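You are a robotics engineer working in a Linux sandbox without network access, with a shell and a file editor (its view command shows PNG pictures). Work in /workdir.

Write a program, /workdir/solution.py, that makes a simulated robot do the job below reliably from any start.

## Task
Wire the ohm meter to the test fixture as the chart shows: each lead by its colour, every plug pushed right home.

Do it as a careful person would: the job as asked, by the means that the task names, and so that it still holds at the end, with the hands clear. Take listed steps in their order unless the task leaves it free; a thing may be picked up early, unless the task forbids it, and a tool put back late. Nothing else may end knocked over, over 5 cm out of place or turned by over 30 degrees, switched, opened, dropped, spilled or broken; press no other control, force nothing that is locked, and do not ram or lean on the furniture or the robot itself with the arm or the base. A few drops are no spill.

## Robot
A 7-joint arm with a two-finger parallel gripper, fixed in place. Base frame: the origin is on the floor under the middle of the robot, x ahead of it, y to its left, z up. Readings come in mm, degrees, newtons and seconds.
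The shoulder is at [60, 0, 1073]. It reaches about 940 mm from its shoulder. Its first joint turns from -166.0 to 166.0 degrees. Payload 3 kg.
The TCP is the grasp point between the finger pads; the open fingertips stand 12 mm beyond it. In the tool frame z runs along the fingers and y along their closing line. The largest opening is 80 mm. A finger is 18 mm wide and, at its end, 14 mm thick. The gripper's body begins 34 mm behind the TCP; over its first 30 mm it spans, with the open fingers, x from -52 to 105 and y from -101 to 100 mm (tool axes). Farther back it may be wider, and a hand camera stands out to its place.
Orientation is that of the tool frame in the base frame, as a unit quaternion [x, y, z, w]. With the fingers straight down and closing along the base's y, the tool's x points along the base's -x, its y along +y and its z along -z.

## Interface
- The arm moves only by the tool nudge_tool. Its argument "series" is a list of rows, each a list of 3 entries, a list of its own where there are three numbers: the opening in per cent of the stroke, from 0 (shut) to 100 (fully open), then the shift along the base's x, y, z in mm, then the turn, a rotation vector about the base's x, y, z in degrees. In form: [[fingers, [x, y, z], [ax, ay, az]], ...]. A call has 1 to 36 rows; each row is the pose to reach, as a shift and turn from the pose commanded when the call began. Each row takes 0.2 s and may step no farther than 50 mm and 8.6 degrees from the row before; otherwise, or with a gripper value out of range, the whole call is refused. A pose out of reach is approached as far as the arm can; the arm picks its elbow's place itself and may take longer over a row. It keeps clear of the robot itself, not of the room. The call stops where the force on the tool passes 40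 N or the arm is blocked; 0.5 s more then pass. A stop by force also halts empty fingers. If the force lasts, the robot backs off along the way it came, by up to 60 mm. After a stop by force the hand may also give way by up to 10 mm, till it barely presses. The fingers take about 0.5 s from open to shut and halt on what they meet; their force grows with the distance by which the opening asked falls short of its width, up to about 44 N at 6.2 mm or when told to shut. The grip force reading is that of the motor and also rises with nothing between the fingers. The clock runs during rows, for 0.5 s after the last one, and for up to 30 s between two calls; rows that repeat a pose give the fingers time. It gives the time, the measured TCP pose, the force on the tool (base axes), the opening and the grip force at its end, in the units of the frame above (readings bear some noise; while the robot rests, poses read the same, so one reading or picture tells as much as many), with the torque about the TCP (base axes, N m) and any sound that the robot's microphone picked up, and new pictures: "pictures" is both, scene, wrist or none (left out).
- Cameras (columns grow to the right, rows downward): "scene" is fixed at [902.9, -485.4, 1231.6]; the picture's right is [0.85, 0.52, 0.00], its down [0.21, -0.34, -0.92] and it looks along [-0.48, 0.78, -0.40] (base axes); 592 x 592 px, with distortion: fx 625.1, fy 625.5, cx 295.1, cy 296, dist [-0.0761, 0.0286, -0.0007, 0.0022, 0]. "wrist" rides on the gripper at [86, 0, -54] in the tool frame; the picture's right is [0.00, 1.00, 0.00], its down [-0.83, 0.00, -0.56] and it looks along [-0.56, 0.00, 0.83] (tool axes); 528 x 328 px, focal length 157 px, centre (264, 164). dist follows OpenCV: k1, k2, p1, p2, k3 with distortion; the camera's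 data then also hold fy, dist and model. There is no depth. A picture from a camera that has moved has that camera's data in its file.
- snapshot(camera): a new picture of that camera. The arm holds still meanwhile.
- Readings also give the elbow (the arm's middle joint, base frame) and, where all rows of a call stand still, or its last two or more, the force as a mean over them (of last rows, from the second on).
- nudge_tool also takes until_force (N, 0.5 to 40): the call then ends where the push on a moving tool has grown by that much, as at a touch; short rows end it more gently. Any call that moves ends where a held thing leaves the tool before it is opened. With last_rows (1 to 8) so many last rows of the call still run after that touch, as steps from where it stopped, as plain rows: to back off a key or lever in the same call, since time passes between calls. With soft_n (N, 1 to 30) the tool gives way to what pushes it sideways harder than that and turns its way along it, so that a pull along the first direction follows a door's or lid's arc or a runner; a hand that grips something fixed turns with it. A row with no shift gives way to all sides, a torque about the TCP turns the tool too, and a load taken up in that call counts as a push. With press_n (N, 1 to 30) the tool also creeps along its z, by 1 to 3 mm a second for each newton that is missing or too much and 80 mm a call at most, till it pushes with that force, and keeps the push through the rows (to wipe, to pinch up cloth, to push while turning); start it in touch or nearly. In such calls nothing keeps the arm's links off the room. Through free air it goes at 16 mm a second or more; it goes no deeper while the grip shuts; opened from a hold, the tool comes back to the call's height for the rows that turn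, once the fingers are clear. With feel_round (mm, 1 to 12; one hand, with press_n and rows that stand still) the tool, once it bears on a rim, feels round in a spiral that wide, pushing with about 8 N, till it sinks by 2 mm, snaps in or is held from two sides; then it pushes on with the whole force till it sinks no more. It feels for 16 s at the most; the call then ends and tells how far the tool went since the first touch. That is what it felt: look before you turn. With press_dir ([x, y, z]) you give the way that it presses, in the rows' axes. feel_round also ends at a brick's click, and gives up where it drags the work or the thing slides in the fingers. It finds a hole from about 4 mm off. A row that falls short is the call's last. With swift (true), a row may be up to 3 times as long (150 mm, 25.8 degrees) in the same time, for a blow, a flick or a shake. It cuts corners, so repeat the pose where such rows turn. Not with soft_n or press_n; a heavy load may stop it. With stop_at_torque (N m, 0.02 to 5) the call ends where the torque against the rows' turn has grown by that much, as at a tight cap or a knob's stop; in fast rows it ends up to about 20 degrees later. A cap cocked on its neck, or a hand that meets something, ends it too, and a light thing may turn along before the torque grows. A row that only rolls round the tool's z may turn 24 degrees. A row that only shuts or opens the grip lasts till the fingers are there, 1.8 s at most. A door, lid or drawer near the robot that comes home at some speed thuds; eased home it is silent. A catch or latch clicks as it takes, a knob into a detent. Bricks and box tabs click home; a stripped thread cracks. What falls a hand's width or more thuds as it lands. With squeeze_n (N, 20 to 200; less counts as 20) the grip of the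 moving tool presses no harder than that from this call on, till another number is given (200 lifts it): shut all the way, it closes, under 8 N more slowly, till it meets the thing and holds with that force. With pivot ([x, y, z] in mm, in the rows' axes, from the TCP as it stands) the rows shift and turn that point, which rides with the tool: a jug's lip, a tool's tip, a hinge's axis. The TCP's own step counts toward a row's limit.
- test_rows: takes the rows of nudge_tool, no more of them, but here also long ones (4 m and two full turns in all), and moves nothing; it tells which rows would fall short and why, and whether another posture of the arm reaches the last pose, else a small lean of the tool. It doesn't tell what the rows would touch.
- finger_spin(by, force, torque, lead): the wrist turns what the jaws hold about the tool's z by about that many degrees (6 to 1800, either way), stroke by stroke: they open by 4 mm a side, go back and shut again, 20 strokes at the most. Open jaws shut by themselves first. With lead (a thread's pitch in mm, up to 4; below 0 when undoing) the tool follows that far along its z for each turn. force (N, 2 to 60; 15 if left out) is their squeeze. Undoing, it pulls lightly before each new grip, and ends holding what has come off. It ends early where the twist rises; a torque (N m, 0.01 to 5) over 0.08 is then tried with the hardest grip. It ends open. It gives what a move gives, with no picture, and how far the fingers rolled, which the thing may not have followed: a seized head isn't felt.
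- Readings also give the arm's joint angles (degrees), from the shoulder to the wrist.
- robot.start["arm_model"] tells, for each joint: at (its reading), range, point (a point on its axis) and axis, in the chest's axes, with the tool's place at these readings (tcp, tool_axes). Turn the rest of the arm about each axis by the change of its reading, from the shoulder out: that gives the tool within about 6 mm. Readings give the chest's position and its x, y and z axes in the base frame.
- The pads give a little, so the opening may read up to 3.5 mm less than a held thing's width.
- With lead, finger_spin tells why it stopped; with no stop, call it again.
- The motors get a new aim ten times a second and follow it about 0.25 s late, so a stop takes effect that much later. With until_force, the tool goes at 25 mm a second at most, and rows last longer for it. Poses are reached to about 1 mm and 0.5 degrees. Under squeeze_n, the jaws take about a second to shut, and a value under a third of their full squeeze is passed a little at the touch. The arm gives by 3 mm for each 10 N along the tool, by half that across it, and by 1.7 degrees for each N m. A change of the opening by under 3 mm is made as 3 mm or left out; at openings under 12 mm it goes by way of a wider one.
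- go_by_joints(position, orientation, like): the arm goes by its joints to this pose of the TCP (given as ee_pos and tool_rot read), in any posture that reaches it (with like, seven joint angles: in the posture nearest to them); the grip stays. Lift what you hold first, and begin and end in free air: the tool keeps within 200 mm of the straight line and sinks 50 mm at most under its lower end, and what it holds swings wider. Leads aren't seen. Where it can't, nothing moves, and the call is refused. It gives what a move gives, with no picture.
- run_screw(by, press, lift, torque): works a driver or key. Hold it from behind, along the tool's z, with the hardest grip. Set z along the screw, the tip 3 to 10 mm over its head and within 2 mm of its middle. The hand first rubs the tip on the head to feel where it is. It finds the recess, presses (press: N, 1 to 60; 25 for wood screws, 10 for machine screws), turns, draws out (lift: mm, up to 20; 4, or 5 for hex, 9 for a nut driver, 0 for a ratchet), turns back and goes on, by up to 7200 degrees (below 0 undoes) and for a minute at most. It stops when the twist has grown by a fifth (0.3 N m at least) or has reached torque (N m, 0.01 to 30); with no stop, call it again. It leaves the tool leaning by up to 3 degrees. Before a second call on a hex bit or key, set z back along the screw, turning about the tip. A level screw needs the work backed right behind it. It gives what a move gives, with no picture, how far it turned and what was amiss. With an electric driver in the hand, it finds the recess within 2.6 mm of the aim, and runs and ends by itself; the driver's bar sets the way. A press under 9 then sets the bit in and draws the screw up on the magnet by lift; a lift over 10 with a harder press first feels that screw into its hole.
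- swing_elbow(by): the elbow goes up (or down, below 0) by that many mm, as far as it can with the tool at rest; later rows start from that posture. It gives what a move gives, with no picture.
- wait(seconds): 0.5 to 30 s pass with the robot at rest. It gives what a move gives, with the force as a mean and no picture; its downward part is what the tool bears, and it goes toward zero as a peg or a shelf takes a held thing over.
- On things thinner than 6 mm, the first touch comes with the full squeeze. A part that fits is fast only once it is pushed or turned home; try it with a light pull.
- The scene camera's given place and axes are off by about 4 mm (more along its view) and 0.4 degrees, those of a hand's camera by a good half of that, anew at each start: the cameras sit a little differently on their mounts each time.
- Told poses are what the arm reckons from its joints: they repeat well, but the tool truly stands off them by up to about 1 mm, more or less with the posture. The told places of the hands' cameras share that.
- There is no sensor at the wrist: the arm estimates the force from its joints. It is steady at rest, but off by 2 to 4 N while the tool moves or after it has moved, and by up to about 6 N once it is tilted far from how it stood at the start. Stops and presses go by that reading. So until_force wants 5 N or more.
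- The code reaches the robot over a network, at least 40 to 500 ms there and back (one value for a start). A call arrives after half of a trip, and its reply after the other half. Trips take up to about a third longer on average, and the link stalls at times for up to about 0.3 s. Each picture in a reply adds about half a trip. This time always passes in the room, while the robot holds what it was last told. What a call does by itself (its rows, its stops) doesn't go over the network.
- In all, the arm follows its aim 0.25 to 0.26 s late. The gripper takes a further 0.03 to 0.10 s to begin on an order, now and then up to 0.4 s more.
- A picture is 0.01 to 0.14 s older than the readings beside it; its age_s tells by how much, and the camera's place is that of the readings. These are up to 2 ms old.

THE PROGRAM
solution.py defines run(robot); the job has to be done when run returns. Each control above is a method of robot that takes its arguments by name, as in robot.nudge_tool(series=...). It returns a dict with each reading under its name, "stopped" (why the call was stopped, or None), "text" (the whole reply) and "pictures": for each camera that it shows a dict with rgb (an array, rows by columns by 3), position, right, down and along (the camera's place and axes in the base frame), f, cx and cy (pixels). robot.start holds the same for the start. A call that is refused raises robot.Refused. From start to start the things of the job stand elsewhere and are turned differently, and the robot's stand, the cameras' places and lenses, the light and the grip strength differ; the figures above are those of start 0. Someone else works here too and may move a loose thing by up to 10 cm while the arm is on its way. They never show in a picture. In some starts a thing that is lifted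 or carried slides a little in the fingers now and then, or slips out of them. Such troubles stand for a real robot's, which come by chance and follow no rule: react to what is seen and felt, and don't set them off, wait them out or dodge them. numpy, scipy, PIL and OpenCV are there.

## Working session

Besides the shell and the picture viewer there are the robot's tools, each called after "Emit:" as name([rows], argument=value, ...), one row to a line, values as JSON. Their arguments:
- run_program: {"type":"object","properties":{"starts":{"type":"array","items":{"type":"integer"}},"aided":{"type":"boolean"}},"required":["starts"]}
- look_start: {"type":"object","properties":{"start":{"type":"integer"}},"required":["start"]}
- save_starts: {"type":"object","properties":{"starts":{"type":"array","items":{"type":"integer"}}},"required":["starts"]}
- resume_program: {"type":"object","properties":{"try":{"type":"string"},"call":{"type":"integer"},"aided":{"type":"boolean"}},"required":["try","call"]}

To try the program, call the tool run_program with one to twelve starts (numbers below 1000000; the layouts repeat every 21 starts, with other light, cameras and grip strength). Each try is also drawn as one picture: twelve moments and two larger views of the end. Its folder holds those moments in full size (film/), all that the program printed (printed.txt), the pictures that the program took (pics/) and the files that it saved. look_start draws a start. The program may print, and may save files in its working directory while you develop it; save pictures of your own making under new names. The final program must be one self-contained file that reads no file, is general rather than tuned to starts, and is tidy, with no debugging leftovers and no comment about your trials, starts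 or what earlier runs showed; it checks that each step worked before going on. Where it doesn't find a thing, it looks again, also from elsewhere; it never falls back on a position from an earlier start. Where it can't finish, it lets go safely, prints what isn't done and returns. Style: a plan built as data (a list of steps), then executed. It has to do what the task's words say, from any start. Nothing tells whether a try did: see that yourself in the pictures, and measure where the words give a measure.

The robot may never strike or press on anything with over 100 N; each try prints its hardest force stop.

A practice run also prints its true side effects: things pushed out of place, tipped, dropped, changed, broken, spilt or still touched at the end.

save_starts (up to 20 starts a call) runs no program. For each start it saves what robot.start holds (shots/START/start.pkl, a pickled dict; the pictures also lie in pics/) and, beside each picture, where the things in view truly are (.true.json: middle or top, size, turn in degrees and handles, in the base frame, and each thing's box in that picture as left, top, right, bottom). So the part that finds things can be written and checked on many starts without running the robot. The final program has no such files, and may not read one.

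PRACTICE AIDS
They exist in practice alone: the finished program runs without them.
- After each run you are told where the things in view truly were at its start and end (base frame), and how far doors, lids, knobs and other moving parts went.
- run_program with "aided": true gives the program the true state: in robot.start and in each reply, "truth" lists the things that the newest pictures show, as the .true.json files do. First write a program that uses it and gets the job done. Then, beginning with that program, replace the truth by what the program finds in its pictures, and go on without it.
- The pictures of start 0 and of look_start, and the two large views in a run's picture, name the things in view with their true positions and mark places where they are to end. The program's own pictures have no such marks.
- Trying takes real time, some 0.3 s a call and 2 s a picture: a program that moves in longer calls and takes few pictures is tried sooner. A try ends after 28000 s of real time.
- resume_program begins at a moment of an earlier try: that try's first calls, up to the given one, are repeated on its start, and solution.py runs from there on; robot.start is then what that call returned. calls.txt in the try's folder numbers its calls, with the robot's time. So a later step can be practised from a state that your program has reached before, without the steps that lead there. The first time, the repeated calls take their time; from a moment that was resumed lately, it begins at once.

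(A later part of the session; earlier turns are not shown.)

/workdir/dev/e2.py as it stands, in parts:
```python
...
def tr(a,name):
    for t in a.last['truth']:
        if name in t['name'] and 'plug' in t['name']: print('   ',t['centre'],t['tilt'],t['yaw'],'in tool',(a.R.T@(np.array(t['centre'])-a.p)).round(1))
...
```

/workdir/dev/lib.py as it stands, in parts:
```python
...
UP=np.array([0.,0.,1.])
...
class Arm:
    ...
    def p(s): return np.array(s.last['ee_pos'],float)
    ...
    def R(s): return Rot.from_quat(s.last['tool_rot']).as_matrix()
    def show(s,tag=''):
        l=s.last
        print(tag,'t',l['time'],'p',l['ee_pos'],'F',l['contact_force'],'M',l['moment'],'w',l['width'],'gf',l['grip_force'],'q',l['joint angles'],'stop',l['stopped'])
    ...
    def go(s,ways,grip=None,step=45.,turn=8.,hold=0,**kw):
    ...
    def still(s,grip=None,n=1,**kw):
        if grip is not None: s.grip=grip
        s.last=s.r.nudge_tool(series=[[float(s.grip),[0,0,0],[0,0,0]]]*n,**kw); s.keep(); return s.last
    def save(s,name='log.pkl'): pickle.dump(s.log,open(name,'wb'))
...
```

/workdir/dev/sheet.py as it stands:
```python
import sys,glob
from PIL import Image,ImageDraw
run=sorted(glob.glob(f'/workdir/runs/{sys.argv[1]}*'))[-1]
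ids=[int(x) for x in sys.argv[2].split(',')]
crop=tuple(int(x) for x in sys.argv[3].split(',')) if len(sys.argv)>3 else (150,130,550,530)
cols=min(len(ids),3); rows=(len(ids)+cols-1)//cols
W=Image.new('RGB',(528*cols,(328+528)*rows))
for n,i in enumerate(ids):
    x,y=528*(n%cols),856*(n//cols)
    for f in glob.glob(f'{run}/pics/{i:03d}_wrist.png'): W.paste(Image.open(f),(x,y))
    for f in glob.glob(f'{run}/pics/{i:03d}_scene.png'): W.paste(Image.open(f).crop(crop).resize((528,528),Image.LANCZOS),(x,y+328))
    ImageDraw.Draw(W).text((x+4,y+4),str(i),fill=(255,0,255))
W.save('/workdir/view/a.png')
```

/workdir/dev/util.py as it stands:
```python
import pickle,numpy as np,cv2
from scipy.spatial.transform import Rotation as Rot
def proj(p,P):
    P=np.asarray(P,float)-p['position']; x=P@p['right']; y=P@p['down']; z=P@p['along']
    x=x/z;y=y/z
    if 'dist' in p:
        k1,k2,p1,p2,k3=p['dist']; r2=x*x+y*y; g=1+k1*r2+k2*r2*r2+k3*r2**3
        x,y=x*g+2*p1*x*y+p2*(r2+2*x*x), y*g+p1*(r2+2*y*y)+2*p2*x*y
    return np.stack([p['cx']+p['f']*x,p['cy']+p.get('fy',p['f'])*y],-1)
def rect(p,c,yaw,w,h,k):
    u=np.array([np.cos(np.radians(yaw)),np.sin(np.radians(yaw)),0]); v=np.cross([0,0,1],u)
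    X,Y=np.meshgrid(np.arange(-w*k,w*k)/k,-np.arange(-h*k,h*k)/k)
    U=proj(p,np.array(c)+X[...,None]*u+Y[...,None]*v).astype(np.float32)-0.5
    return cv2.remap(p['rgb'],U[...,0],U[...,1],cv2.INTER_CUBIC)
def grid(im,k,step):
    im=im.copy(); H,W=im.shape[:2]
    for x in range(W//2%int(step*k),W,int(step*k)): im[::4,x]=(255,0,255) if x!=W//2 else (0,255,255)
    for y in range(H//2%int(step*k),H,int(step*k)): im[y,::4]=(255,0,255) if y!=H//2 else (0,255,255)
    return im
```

Emit:
run_program(starts=[0], aided=true)

```text
start 0: the program ran to its end; ended at 16 s after 10 calls; force stops 0; side effects: ts yellow lead b is still touched; picture: runs/004_start0/film.png
truly, at the start (base frame, mm): red lead middle [237.0, 451.0, 742.0]; red plug middle [384.0, 425.0, 746.0], turned -96.0 degrees; red plug middle [372.0, 387.0, 746.0], turned -102.0 degrees; yellow lead middle [526.0, 103.0, 742.0]; yellow plug middle [408.0, 195.0, 746.0], turned -150.0 degrees; yellow plug middle [437.0, 223.0, 746.0], turned -146.0 degrees; blue lead middle [719.0, 187.0, 742.0]; blue plug middle [686.0, 40.0, 746.0], turned 176.0 degrees; blue plug middle [648.0, 54.0, 746.0], turned -144.0 degrees; black lead middle [214.0, 353.0, 738.0]; black plug middle [359.0, 319.0, 746.0], turned 70.0 degrees; black plug middle [346.0, 282.0, 746.0], turned 70.0 degrees; green lead middle [578.0, 228.0, 742.0]; green plug middle [443.0, 292.0, 746.0], turned -139.0 degrees; green plug middle [465.0, 326.0, 746.0], turned 79.0 degrees; test fixture middle [627.0, 360.0, 777.0], turned -57.0 degrees
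truly, at the end (base frame, mm): red lead middle [237.0, 451.0, 742.0]; red plug middle [384.0, 425.0, 746.0], turned -96.0 degrees; red plug middle [372.0, 387.0, 746.0], turned -102.0 degrees; yellow lead middle [419.0, 383.0, 799.0]; yellow plug middle [350.0, 166.0, 722.0], turned 139.0 degrees; yellow plug middle [382.0, 545.0, 834.0], turned 42.0 degrees; blue lead middle [719.0, 187.0, 742.0]; blue plug middle [686.0, 40.0, 746.0], turned 176.0 degrees; blue plug middle [648.0, 54.0, 746.0], turned -144.0 degrees; black lead middle [214.0, 353.0, 738.0]; black plug middle [359.0, 319.0, 746.0], turned 70.0 degrees; black plug middle [346.0, 282.0, 746.0], turned 70.0 degrees; green lead middle [578.0, 228.0, 742.0]; green plug middle [443.0, 292.0, 746.0], turned -137.0 degrees; green plug middle [465.0, 326.0, 746.0], turned 150.0 degrees; ohm meter middle [438.0, 544.0, 767.0], turned -45.0 degrees
start t 0.0 p [459.7, 53.0, 998.5] F [0.0, 0.0, 0.0] M [0.0, 0.0, 0.0] w 79.9 gf 0.1 q [7.3, -19.3, 0.3, 150.9, 0.1, 48.4, 7.4] stop None
ik 44 [  5.  23.  12. 133.  42.  57.  28.] 41.0
joints t 2.0 p [439.6, 220.8, 815.9] F [-0.6, -0.3, 1.4] M [-0.02, -0.13, 0.04] w 79.9 gf 0.1 q [6.1, 23.3, 11.3, 132.5, 42.1, 57.0, 28.7] stop None
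above t 3.0 p [439.5, 220.8, 815.9] F [-0.6, -0.3, 1.2] M [-0.03, -0.12, 0.05] w 25.2 gf 0.2 q [6.0, 23.3, 11.3, 132.6, 42.2, 56.9, 28.6] stop None
near t 4.0 p [438.8, 221.0, 766.1] F [-0.1, 1.1, 1.0] M [-0.12, 0.09, -0.01] w 25.2 gf 0.0 q [6.2, 31.0, 11.5, 130.2, 43.3, 52.5, 24.9] stop None
STOPPED stopped in row 8: the force on the tool changed by as much as was asked; the commanded pose now lies on the row's line, as far along as the tool got
touch t 6.2 p [439.0, 220.7, 755.0] F [-0.2, -0.2, 2.6] M [0.04, 0.0, 0.0] w 25.5 gf 0.4 q [6.2, 32.7, 11.4, 129.5, 43.6, 51.5, 24.2] stop stopped in row 8: the force on the tool changed by as much as was asked; the commanded pose now lies on the row's line, as far along as the tool got
up t 7.1 p [439.0, 220.6, 756.2] F [0.0, 0.0, 0.5] M [0.04, 0.02, -0.01] w 25.2 gf 0.0 q [6.2, 32.6, 11.5, 129.6, 43.6, 51.5, 24.2] stop None
shut t 8.3 p [439.1, 220.4, 756.2] F [0.4, 0.1, 0.6] M [0.1, -0.04, 0.12] w 10.4 gf 44.1 q [6.3, 32.6, 11.3, 129.5, 43.3, 51.8, 24.6] stop None
    [408.0, 195.0, 746.0] 90 -150.0 in tool [ -4.5 -39.9  10.1]
    [437.0, 223.0, 746.0] 90 -142.0 in tool [-4.9  0.4  9.6]
lift t 9.6 p [438.3, 221.2, 876.0] F [0.3, -0.4, -1.2] M [0.26, -0.03, 0.05] w 10.4 gf 43.9 q [5.4, 14.6, 11.4, 134.1, 40.8, 63.4, 32.8] stop None
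    [406.0, 193.0, 746.0] 90 44.0 in tool [-90.1 -42.3  93.9]
    [436.0, 224.0, 866.0] 90 -142.0 in tool [-4.5  0.4  9.6]
ik 55 [ -11.   64.   72.  126. -131.   51.   94.] 25.0
joints t 14.4 p [375.3, 538.2, 871.7] F [0.3, 0.9, -1.3] M [-0.04, -0.17, -0.09] w 10.4 gf 44.1 q [-10.4, 62.3, 71.6, 125.7, -130.3, 50.1, 94.8] stop None
    [351.0, 168.0, 720.0] 48 131.0 in tool [ 304.3 -244.   -90.8]
    [382.0, 545.0, 868.0] 1 42.0 in tool [-4.4  0.3  9.2]
over t 16.1 p [375.6, 538.5, 837.6] F [-1.0, -0.2, 0.6] M [-0.06, -0.01, -0.11] w 10.4 gf 43.7 q [-8.0, 65.1, 67.8, 124.1, -134.8, 50.2, 97.2] stop None
    [350.0, 166.0, 722.0] 53 139.0 in tool [ 280.8 -244.9 -118. ]
    [382.0, 545.0, 834.0] 1 42.0 in tool [-3.9  0.1  9. ]
```

```bash
cd /workdir && ls runs/004_start0/pics | grep wrist.png; python3 dev/sheet.py 004 2,6,7,9,10,4 100,100,560,560
```

```text
000_wrist.png
002_wrist.png
004_wrist.png
006_wrist.png
007_wrist.png
009_wrist.png
010_wrist.png
```

View /workdir/view/a.png

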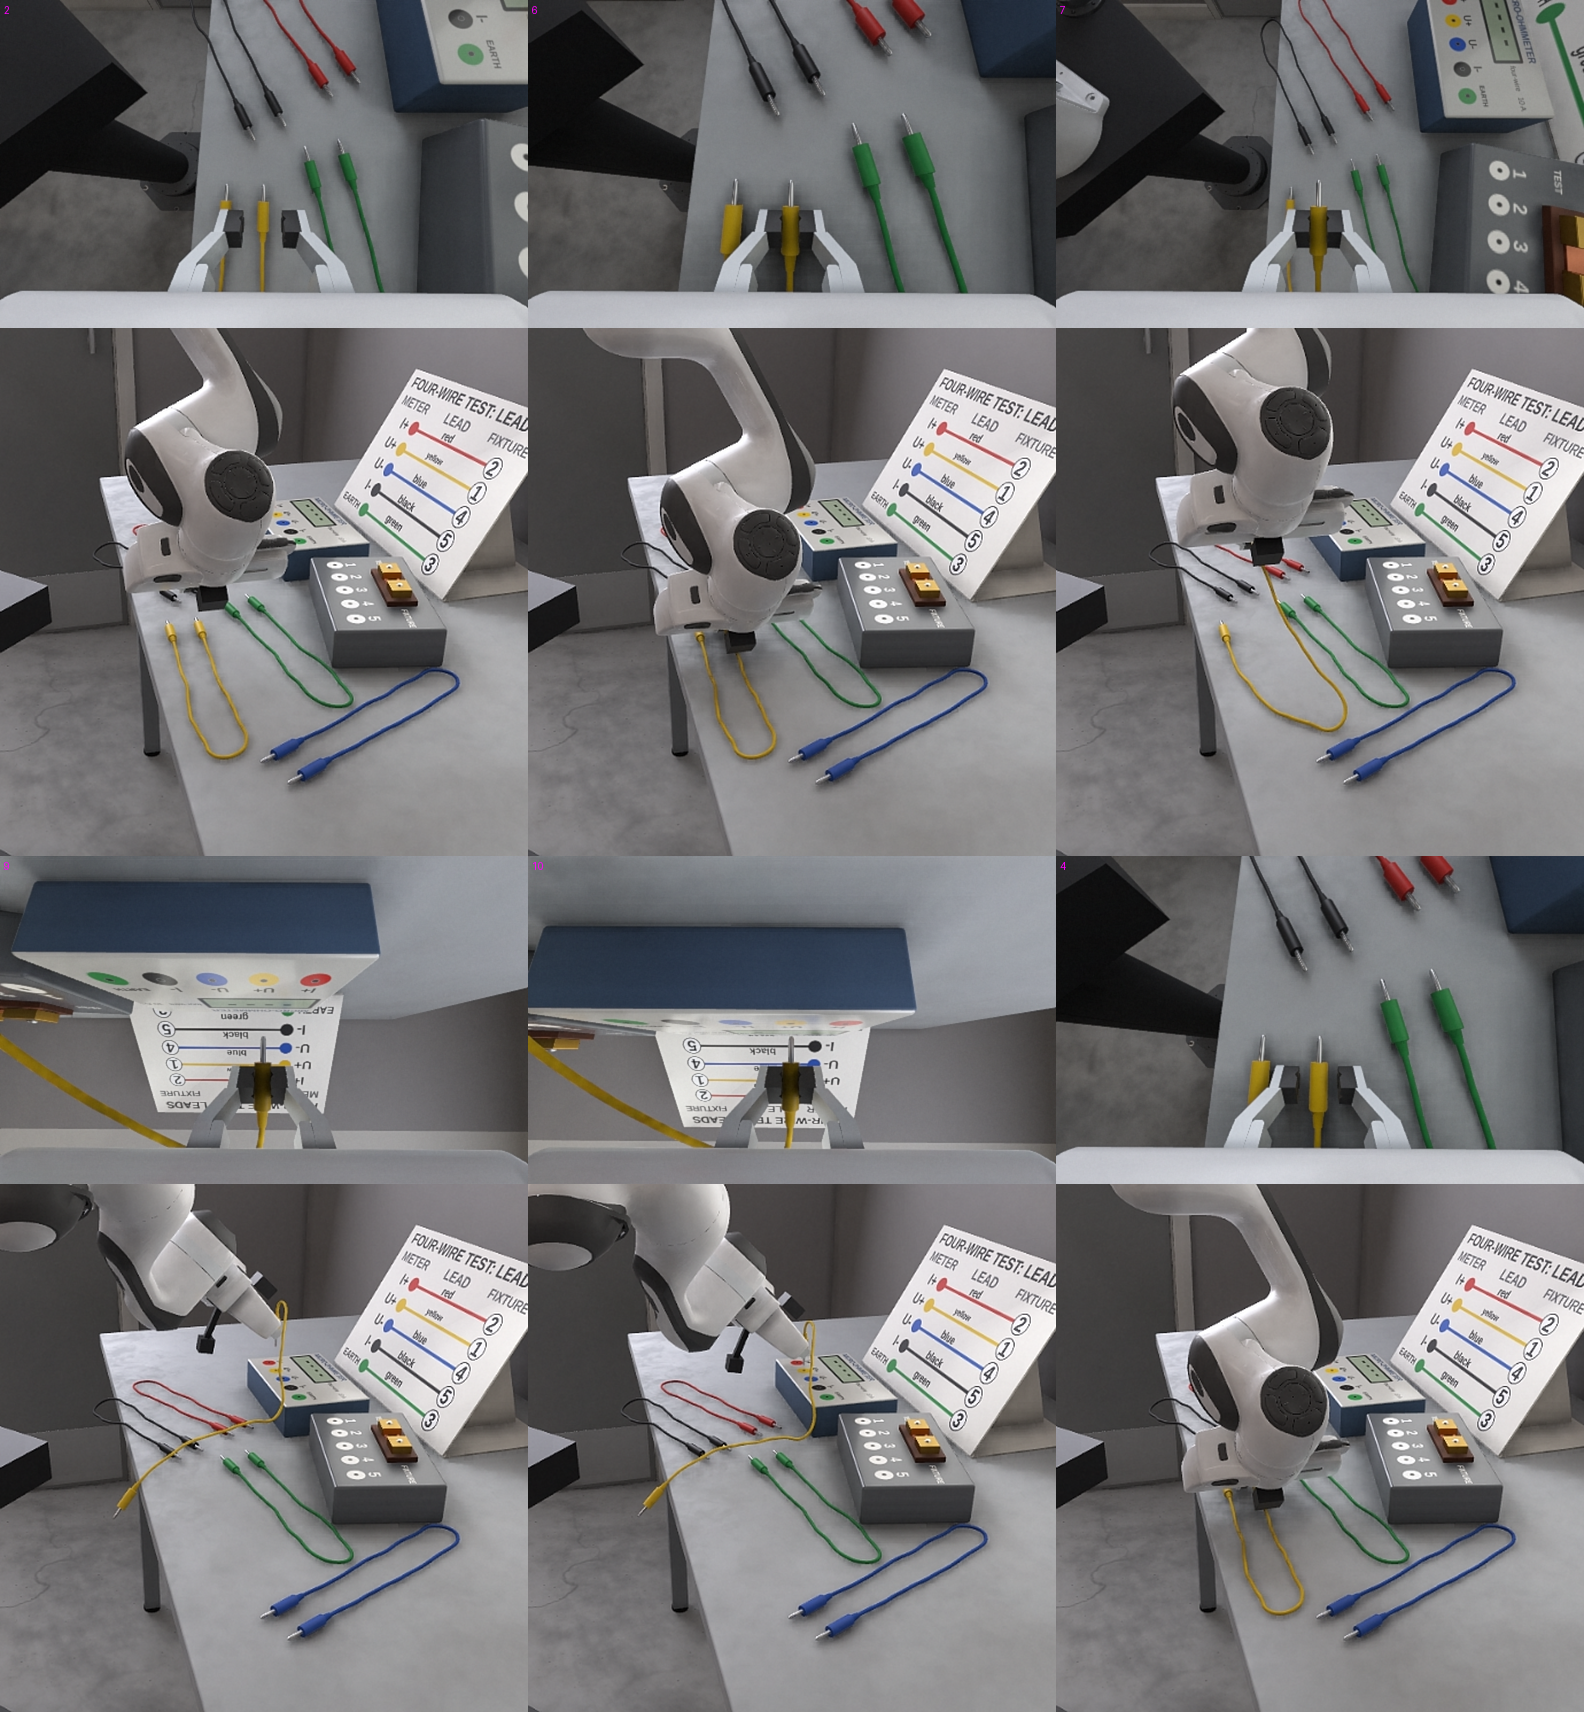

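```bash
cd /workdir && python3 - <<'E'
s=open('dev/e2.py').read().split('def run')[0]
open('dev/helpers.py','w').write(s)
E
cat > dev/e3.py <<'E'
def run(robot):
    a=Arm(robot); a.grip=0; a.show('start'); R=a.R
    a.go([(a.p-UP*14,R)],step=2,until_force=5,pictures='both'); a.show('touch'); tr(a,'yellow')
    a.still(n=3,press_n=15,press_dir=[0,0,-1],feel_round=5,pictures='both'); a.show('feel'); print(a.last['text']); tr(a,'yellow')
    a.still(n=8,press_n=25,press_dir=[0,0,-1],pictures='both'); a.show('press'); print(a.last['text']); tr(a,'yellow')
    a.still(n=2,grip=26,pictures='both'); a.show('open'); tr(a,'yellow')
    a.go([(a.p-R[:,2]*60,R)],pictures='both'); a.show('back'); tr(a,'yellow')
    a.go([(a.p+UP*100,R)],pictures='both'); a.show('up'); tr(a,'yellow')
    a.save()
E
cat dev/lib.py dev/kin.py dev/helpers.py dev/e3.py > solution.py
```

```text
(no output)
```

Emit:
resume_program(try="004_start0", call=10, aided=true)

```text
start 0: the program ran to its end; ended at 27 s after 6 calls; force stops 1, the hardest at 40 N; side effects: none; picture: runs/005_start0/film.png
truly, at the start (base frame, mm): red lead middle [237.0, 451.0, 742.0]; red plug middle [384.0, 425.0, 746.0], turned -96.0 degrees; red plug middle [372.0, 387.0, 746.0], turned -102.0 degrees; yellow lead middle [526.0, 103.0, 742.0]; yellow plug middle [408.0, 195.0, 746.0], turned -150.0 degrees; yellow plug middle [437.0, 223.0, 746.0], turned -146.0 degrees; blue lead middle [719.0, 187.0, 742.0]; blue plug middle [686.0, 40.0, 746.0], turned 176.0 degrees; blue plug middle [648.0, 54.0, 746.0], turned -144.0 degrees; black lead middle [214.0, 353.0, 738.0]; black plug middle [359.0, 319.0, 746.0], turned 70.0 degrees; black plug middle [346.0, 282.0, 746.0], turned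 70.0 degrees; green lead middle [578.0, 228.0, 742.0]; green plug middle [443.0, 292.0, 746.0], turned -139.0 degrees; green plug middle [465.0, 326.0, 746.0], turned 79.0 degrees; test fixture middle [627.0, 360.0, 777.0], turned -57.0 degrees
truly, at the end (base frame, mm): red lead middle [237.0, 451.0, 742.0]; red plug middle [384.0, 425.0, 746.0], turned -96.0 degrees; red plug middle [372.0, 387.0, 746.0], turned -102.0 degrees; yellow lead middle [332.0, 357.0, 781.0]; yellow plug middle [282.0, 234.0, 586.0], turned -17.0 degrees; yellow plug middle [383.0, 546.0, 807.0], turned 41.0 degrees; blue lead middle [719.0, 187.0, 742.0]; blue plug middle [686.0, 40.0, 746.0], turned 176.0 degrees; blue plug middle [648.0, 54.0, 746.0], turned -144.0 degrees; black lead middle [214.0, 353.0, 738.0]; black plug middle [359.0, 319.0, 746.0], turned 70.0 degrees; black plug middle [346.0, 282.0, 746.0], turned 70.0 degrees; green lead middle [578.0, 228.0, 742.0]; green plug middle [443.0, 292.0, 746.0], turned -137.0 degrees; green plug middle [465.0, 326.0, 746.0], turned 67.0 degrees; ohm meter middle [438.0, 544.0, 767.0], turned -45.0 degrees
4, -0.01, -0.11]
width: 10.4
grip_force: 43.7
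joint angles: [-6.6, 67.3, 65.3, 123.1, -139.3, 50.4, 99.6]
elbow: [371.1, 39.2, 1162.9]
joints allow a turn about the tool's z of: [40.0, -360.0]
the tool went since the first touch: [-0.3, -0.4, -8.2]
chest position: [-0.1, -0.0, 1073.3]
chest axes: [[1.0, 0.0, 0.0], [0.0, 1.0, -0.0001], [0.0, 0.0001, 1.0]]
stopped in row 3: it sank and bears again, or is held from two sides; the commanded pose is now the measured one
    [287.0, 222.0, 609.0] 4 18.0 in tool [ 346.1 -161.   -64.5]
    [383.0, 545.0, 810.0] 1 41.0 in tool [-4.  -0.2  9.4]
press t 23.6 p [376.0, 538.6, 810.2] F [-2.1, 0.2, 0.6] M [-0.12, -0.01, -0.02] w 10.4 gf 44.1 q [-6.4, 67.6, 64.9, 123.0, -140.6, 50.6, 100.2] stop stopped in row 4: the force on the tool passed its limit at 40 N (the readings are from after the stop); the commanded pose is now the measured one
time: 23.6
ee_pos: [376.0, 538.6, 810.2]
tool_rot: [-0.353, 0.848, 0.152, 0.364]
contact_force: [-2.1, 0.2, 0.6]
mean force: [-1.88, -0.84, 12.24]
moment: [-0.12, -0.01, -0.02]
width: 10.4
grip_force: 44.1
joint angles: [-6.4, 67.6, 64.9, 123.0, -140.6, 50.6, 100.2]
elbow: [372.0, 40.0, 1161.0]
joints allow a turn about the tool's z of: [40.0, -360.0]
chest position: [-0.1, -0.1, 1073.3]
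chest axes: [[1.0, 0.0, 0.0], [0.0, 1.0, 0.0], [0.0, 0.0, 1.0]]
heard: snap
stops so far: 1, the hardest at 40 N
stopped in row 4: the force on the tool passed its limit at 40 N (the readings are from after the stop); the commanded pose is now the measured one
    [286.0, 223.0, 608.0] 4 16.0 in tool [ 344.4 -158.6  -69.3]
    [383.0, 545.0, 807.0] 1 41.0 in tool [-4.2 -0.5  9.1]
open t 24.9 p [376.0, 538.6, 810.2] F [-1.9, 0.2, 0.1] M [0.02, -0.08, -0.13] w 20.4 gf 0.0 q [-6.3, 67.6, 64.9, 123.0, -140.6, 50.6, 100.2] stop None
    [286.0, 223.0, 607.0] 4 14.0 in tool [ 345.  -159.   -68.5]
    [383.0, 546.0, 807.0] 1 41.0 in tool [-4.7  0.3  9.6]
back t 25.9 p [345.9, 508.1, 852.1] F [-1.6, 2.0, -1.2] M [-0.05, -0.22, -0.15] w 20.4 gf 0.0 q [-12.8, 61.1, 70.9, 132.6, -134.8, 51.6, 101.0] stop None
    [284.0, 227.0, 588.0] 8 -16.0 in tool [ 357.7 -156.4   12.5]
    [383.0, 546.0, 807.0] 1 41.0 in tool [-5.3  0.1 69.4]
up t 27.2 p [345.6, 509.0, 953.0] F [-1.1, 0.4, -2.0] M [0.15, -0.05, 0.04] w 20.4 gf 0.1 q [-20.8, 53.7, 84.6, 134.9, -118.2, 50.8, 92.3] stop None
    [282.0, 234.0, 586.0] 5 -17.0 in tool [ 427.4 -151.2   94. ]
    [383.0, 546.0, 807.0] 1 41.0 in tool [6.500e+01 1.000e-01 1.409e+02]
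```

```bash
cd /workdir && head -22 runs/005_start0/printed.txt | cut -c1-250; cat runs/005_start0/calls.txt; ls runs/005_start0/pics | grep wrist.png; python3 dev/sheet.py 005 2,3,6 100,100,560,560
```

```text
start t 16.4 p [376.0, 538.3, 837.7] F [0.5, 0.0, 0.2] M [0.03, 0.07, 0.09] w 10.4 gf 43.8 q [-8.1, 65.3, 68.0, 124.1, -134.4, 50.4, 97.0] stop None
STOPPED stopped in row 7: the force on the tool changed by as much as was asked; the commanded pose now lies on the row's line, as far along as the tool got
touch t 18.7 p [376.4, 538.6, 826.7] F [-1.5, 0.2, -1.8] M [0.03, -0.06, -0.07] w 10.4 gf 43.9 q [-7.3, 66.2, 66.8, 123.4, -135.6, 50.3, 97.6] stop stopped in row 7: the force on the tool changed by as much as was asked; the commanded pose now lies o
    [290.0, 220.0, 614.0] 4 31.0 in tool [ 352.5 -165.6  -50.7]
    [383.0, 546.0, 823.0] 1 41.0 in tool [-4.4  0.6  9.6]
feel t 22.3 p [376.1, 538.4, 813.6] F [-2.1, 1.7, 0.4] M [-0.24, -0.01, -0.11] w 10.4 gf 43.7 q [-6.6, 67.3, 65.3, 123.1, -139.3, 50.4, 99.6] stop stopped in row 3: it sank and bears again, or is held from two sides; the commanded pose is now the mea
time: 22.3
ee_pos: [376.1, 538.4, 813.6]
tool_rot: [-0.352, 0.85, 0.151, 0.36]
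contact_force: [-2.1, 1.7, 0.4]
mean force: [-1.66, -0.45, 6.32]
moment: [-0.24, -0.01, -0.11]
width: 10.4
grip_force: 43.7
joint angles: [-6.6, 67.3, 65.3, 123.1, -139.3, 50.4, 99.6]
elbow: [371.1, 39.2, 1162.9]
joints allow a turn about the tool's z of: [40.0, -360.0]
the tool went since the first touch: [-0.3, -0.4, -8.2]
chest position: [-0.1, -0.0, 1073.3]
chest axes: [[1.0, 0.0, 0.0], [0.0, 1.0, -0.0001], [0.0, 0.0001, 1.0]]
stopped in row 3: it sank and bears again, or is held from two sides; the commanded pose is now the measured one
    [287.0, 222.0, 609.0] 4 18.0 in tool [ 346.1 -161.   -64.5]
1 2.0 s go_by_joints
2 3.0 s nudge_tool
3 4.0 s nudge_tool
4 6.2 s nudge_tool
5 7.1 s nudge_tool
6 8.3 s nudge_tool
7 9.6 s nudge_tool
8 14.8 s go_by_joints
9 15.6 s nudge_tool
10 16.4 s nudge_tool
11 18.7 s nudge_tool
12 22.3 s nudge_tool
13 23.6 s nudge_tool
14 24.9 s nudge_tool
15 25.9 s nudge_tool
16 27.2 s nudge_tool
013_wrist.png
014_wrist.png
015_wrist.png
016_wrist.png
017_wrist.png
018_wrist.png
019_wrist.png
```

View /workdir/view/a.png

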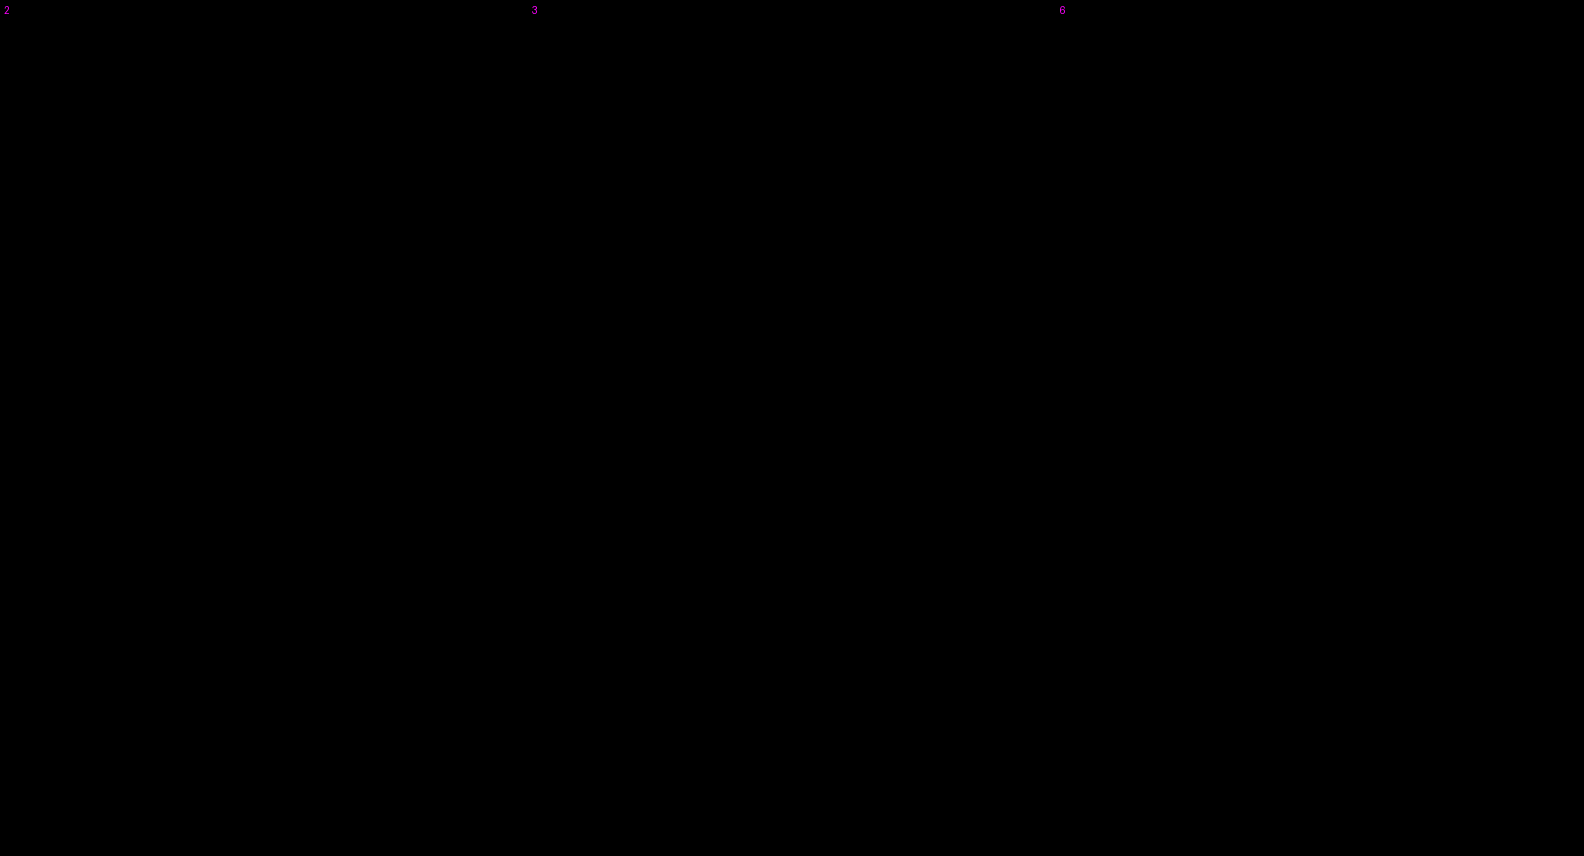

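```bash
cd /workdir && python3 dev/sheet.py 005 15,16,19 100,100,560,560
```

```text
(no output)
```

View /workdir/view/a.png

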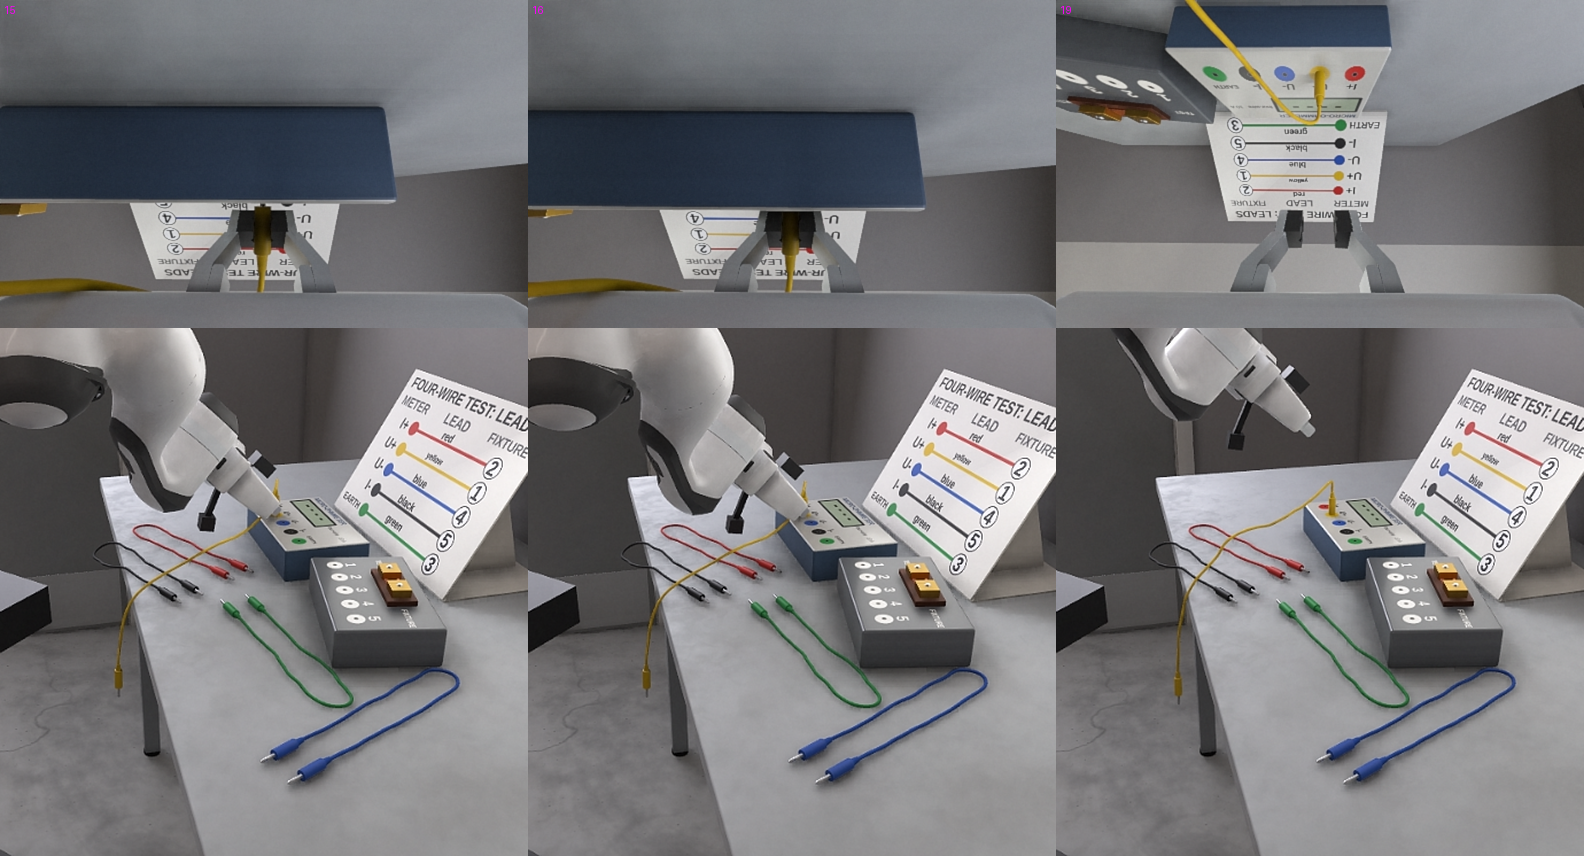

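```bash
cd /workdir && mkdir -p src && cat > src/a_base.py <<'E'
"""Wire the ohm meter to the test fixture as the chart shows.

Plugs lie flat and the sockets face up, so a plug is gripped with the fingers leaning 45 degrees
toward its pin and set in with the fingers leaning 45 degrees the other way.
Lengths are in mm, angles in degrees unless a name says otherwise.
"""
import itertools

import cv2
import numpy as np
from scipy import ndimage, optimize
from scipy.spatial.transform import Rotation

UP = np.array([0.0, 0.0, 1.0])
COLOURS = ("red", "yellow", "blue", "black", "green")

# The instruments: a row of five sockets near the front of each box's top.
PITCH, DISC_RADIUS = 40.0, 11.5
BOX_HALF_LENGTH, BOX_FRONT, BOX_BACK, BOX_HEIGHT = 110.0, 32.0, 108.0, 55.0

# A plug, along its axis from the middle of the barrel toward the pin.
BARREL_RADIUS, BARREL_HALF, PIN_LENGTH, RELIEF_LENGTH, CORD_RADIUS = 6.0, 15.0, 18.0, 10.0, 2.0

# The hand, in tool axes.
CAMERA_AT, CAMERA_TILT = np.array([86.0, 0.0, -54.0]), 34.1
FINGER_END, FINGER_HALF_WIDTH, FINGER_THICKNESS, STROKE = 12.0, 9.0, 14.0, 80.0
SHOULDER, SHOULDER_HEIGHT = np.array([60.0, 0.0, 0.0]), 333.0


class Trouble(Exception):
    """A step did not work out."""


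# ---------------------------------------------------------------- geometry

def unit(v):
    v = np.asarray(v, float)
    return v / np.linalg.norm(v)


def towards(heading):
    a = np.radians(heading)
    return np.stack([np.cos(a), np.sin(a), np.zeros_like(a)], -1)


def heading_of(v):
    return float(np.degrees(np.arctan2(v[1], v[0])))


def wrap(angle):
    return (angle + 180.0) % 360.0 - 180.0


def at_height(p, z):
    return np.array([p[0], p[1], z], float)


def turn(axis, angle):
    return Rotation.from_rotvec(np.radians(angle) * np.asarray(axis, float)).as_matrix()


def tool_axes(heading, lean):
    """The fingers lean from straight down toward heading; the camera is on the opposite side."""
    h, a = towards(heading), np.radians(lean)
    z = h * np.sin(a) - UP * np.cos(a)
    x = -h * np.cos(a) - UP * np.sin(a)
    return np.column_stack([x, np.cross(z, x), z])


def camera_pose(place, heading, pitch):
    """The tool pose that puts the hand camera at place, tipped from straight down toward heading."""
    axes = tool_axes(heading, pitch - CAMERA_TILT)
    return np.asarray(place, float) - axes @ CAMERA_AT, axes


def corners(xs, ys, zs):
    return np.array(list(itertools.product(xs, ys, zs)), float)


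class Kinematics:
    """The arm's joints, from the model that the robot tells. Joint angles are in radians here."""

    def __init__(self, start):
        model, chest = start["arm_model"], np.array(start["chest position"], float)
        self.zero, self.limits = np.radians(model["at"]), np.radians(model["range"])
        self.points = np.array(model["point"], float) + chest
        self.axes = np.array([unit(a) for a in model["axis"]])
        self.tcp = np.array(model["tcp"], float) + chest
        self.tool = Rotation.from_matrix(np.array(model["tool_axes"]).T).as_matrix()
        self.skew = np.array([np.cross(np.eye(3), a) for a in self.axes])
        self.skew2 = self.skew @ self.skew

    def forward(self, q):
        """TCPs, tool axes, joint points and joint axes of a stack of postures."""
        rot, shift = np.tile(np.eye(3), (len(q), 1, 1)), np.zeros((len(q), 3))
        points, axes = np.empty((len(q), 7, 3)), np.empty((len(q), 7, 3))
        sin, vers = np.sin(q - self.zero), 1 - np.cos(q - self.zero)
        for j in range(7):
            points[:, j], axes[:, j] = rot @ self.points[j] + shift, rot @ self.axes[j]
            rot = rot @ (np.eye(3) + sin[:, j, None, None] * self.skew[j] + vers[:, j, None, None] * self.skew2[j])
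            shift = points[:, j] - rot @ self.points[j]
        return rot @ self.tcp + shift, rot @ self.tool, points, axes

    def margins(self, q):
        return np.minimum(q - self.limits[:, 0], self.limits[:, 1] - q)

    def solve(self, place, tool, seeds, rounds=40):
        """Postures near the seeds that reach the pose, eased off the joint limits, and their misses."""
        q = np.array(seeds, float)
        for i in range(rounds + 1):
            tcp, rot, points, axes = self.forward(q)
            error = np.hstack([(place - tcp) / 300, Rotation.from_matrix(tool @ rot.transpose(0, 2, 1)).as_rotvec()])
            if i == rounds:
                return q, 300 * np.linalg.norm(error, axis=1)
            jac_t = np.concatenate([np.cross(axes, tcp[:, None] - points) / 300, axes], 2)
            jac = jac_t.transpose(0, 2, 1)
            inverse = jac_t @ np.linalg.inv(jac @ jac_t + 1e-3 * np.eye(6))
            step = (inverse @ error[..., None])[..., 0]
            if i < rounds - 5:
                ease = np.sign(self.limits.mean(1) - q) * np.clip(0.65 - self.margins(q), 0, None) * 0.4
                step += ease - (inverse @ (jac @ ease[..., None]))[..., 0]
            step *= np.minimum(1, 0.4 / np.maximum(abs(step).max(1, keepdims=True), 1e-9))
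            q = np.clip(q + step, self.limits[:, 0], self.limits[:, 1])

    def postures(self, place, tool, near, floor):
        """Comfortable postures for a pose as (cost, joints), the best first."""
        azimuth = heading_of(place - SHOULDER)
        seeds = [near] + [np.radians([azimuth - 0.8 * swing, 45, swing, 115, roll, 40, spin])
                          for swing, roll in ((0, 0), (0, 70), (0, -70), (55, -130), (-55, 130), (45, 0), (-45, 0))
                          for spin in (-170, -50, 70)]
        q, miss = self.solve(place, tool, seeds)
        points = self.forward(q)[2]
        margin = np.degrees(self.margins(q).min(1))
        good = ((miss < 1) & (margin > 7) & (abs(q[:, 2]) < 1.7)
                & (points[:, 3, 2] > floor + 280) & (points[:, 4, 2] > floor + 130))
        cost = 0.12 * np.degrees(np.linalg.norm(q - near, axis=1)) + 2.0 * np.clip(22 - margin, 0, None)
        found = []
        for i in np.argsort(cost):
            if good[i] and all(abs(q[i] - other).max() > 0.5 for _, other in found):
                found.append((cost[i], q[i]))
        return found

    def follow(self, q, places):
        """Bends the postures q, by the shoulder and elbow alone, till their TCPs are at places."""
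        q = q.copy()
        for _ in range(12):
            tcp, _, points, axes = self.forward(q)
            jac_t = np.cross(axes, tcp[:, None] - points)[:, :4] / 300
            gain = jac_t @ np.linalg.inv(jac_t.transpose(0, 2, 1) @ jac_t + 3e-3 * np.eye(3))
            q[:, :4] += np.clip((gain @ ((places - tcp) / 300)[..., None])[..., 0], -0.2, 0.2)
            q = np.clip(q, self.limits[:, 0] + 0.05, self.limits[:, 1] - 0.05)
        return q


E
cat > /tmp/a.py <<'E'
import sys; sys.path.insert(0,'/workdir/dev')
from util import *
import json
out=[]
for s in range(21):
    d=pickle.load(open(f'/workdir/shots/{s}/start.pkl','rb')); p=d['pictures']['scene']
    hsv=cv2.cvtColor(p['rgb'],cv2.COLOR_RGB2HSV); r,c=np.nonzero((hsv[...,1]>110)&(hsv[...,2]>60))
    ray=p['along']+((c-p['cx'])/p['f'])[:,None]*p['right']+((r-p['cy'])/p['f'])[:,None]*p['down']
    ray=ray[ray[:,2]<-0.05]; P=p['position']+ray*((770-p['position'][2])/ray[:,2])[:,None]
    P=P[np.hypot(P[:,0]-60,P[:,1])<950]
    t=json.load(open(f'/workdir/shots/{s}/pics/000_scene.true.json'))['things']
    g=np.mean([x['centre'] for x in t if x['name'] in('green plug','red plug')],0)
    m=np.median(P,0); mm=(np.percentile(P,5,axis=0)+np.percentile(P,95,axis=0))/2
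    print(s,len(P),(m-g)[:2].round(),(mm-g)[:2].round())
E
python3 /tmp/a.py
```

```text
0 3550 [ 199. -204.] [ 127. -110.]
1 3198 [-36. 208.] [49. 21.]
2 2474 [ 261. -263.] [ 211. -100.]
3 1602 [-54.  39.] [34. 16.]
4 5524 [-65. 142.] [-28.  55.]
5 4308 [-55. 195.] [ 25. -15.]
6 1812 [ 171. -190.] [ 96. -80.]
7 3570 [-39. 194.] [48. 73.]
8 2386 [ 160. -171.] [112. -50.]
9 5035 [-19. 164.] [29. 64.]
10 2735 [ 338. -298.] [ 300. -142.]
11 2673 [ 286. -236.] [ 205. -122.]
12 3135 [-7. 66.] [ 73. -38.]
13 4507 [-78. 224.] [14. 37.]
14 4637 [-47. 182.] [36. 43.]
15 6069 [-19. 124.] [34. 21.]
16 3358 [ 256. -185.] [246. -81.]
17 3308 [ 173. -140.] [158. -23.]
18 3160 [ 223. -190.] [198. -80.]
19 3146 [-21. 236.] [ 73. 103.]
20 3058 [ 208. -272.] [ 204. -142.]
```

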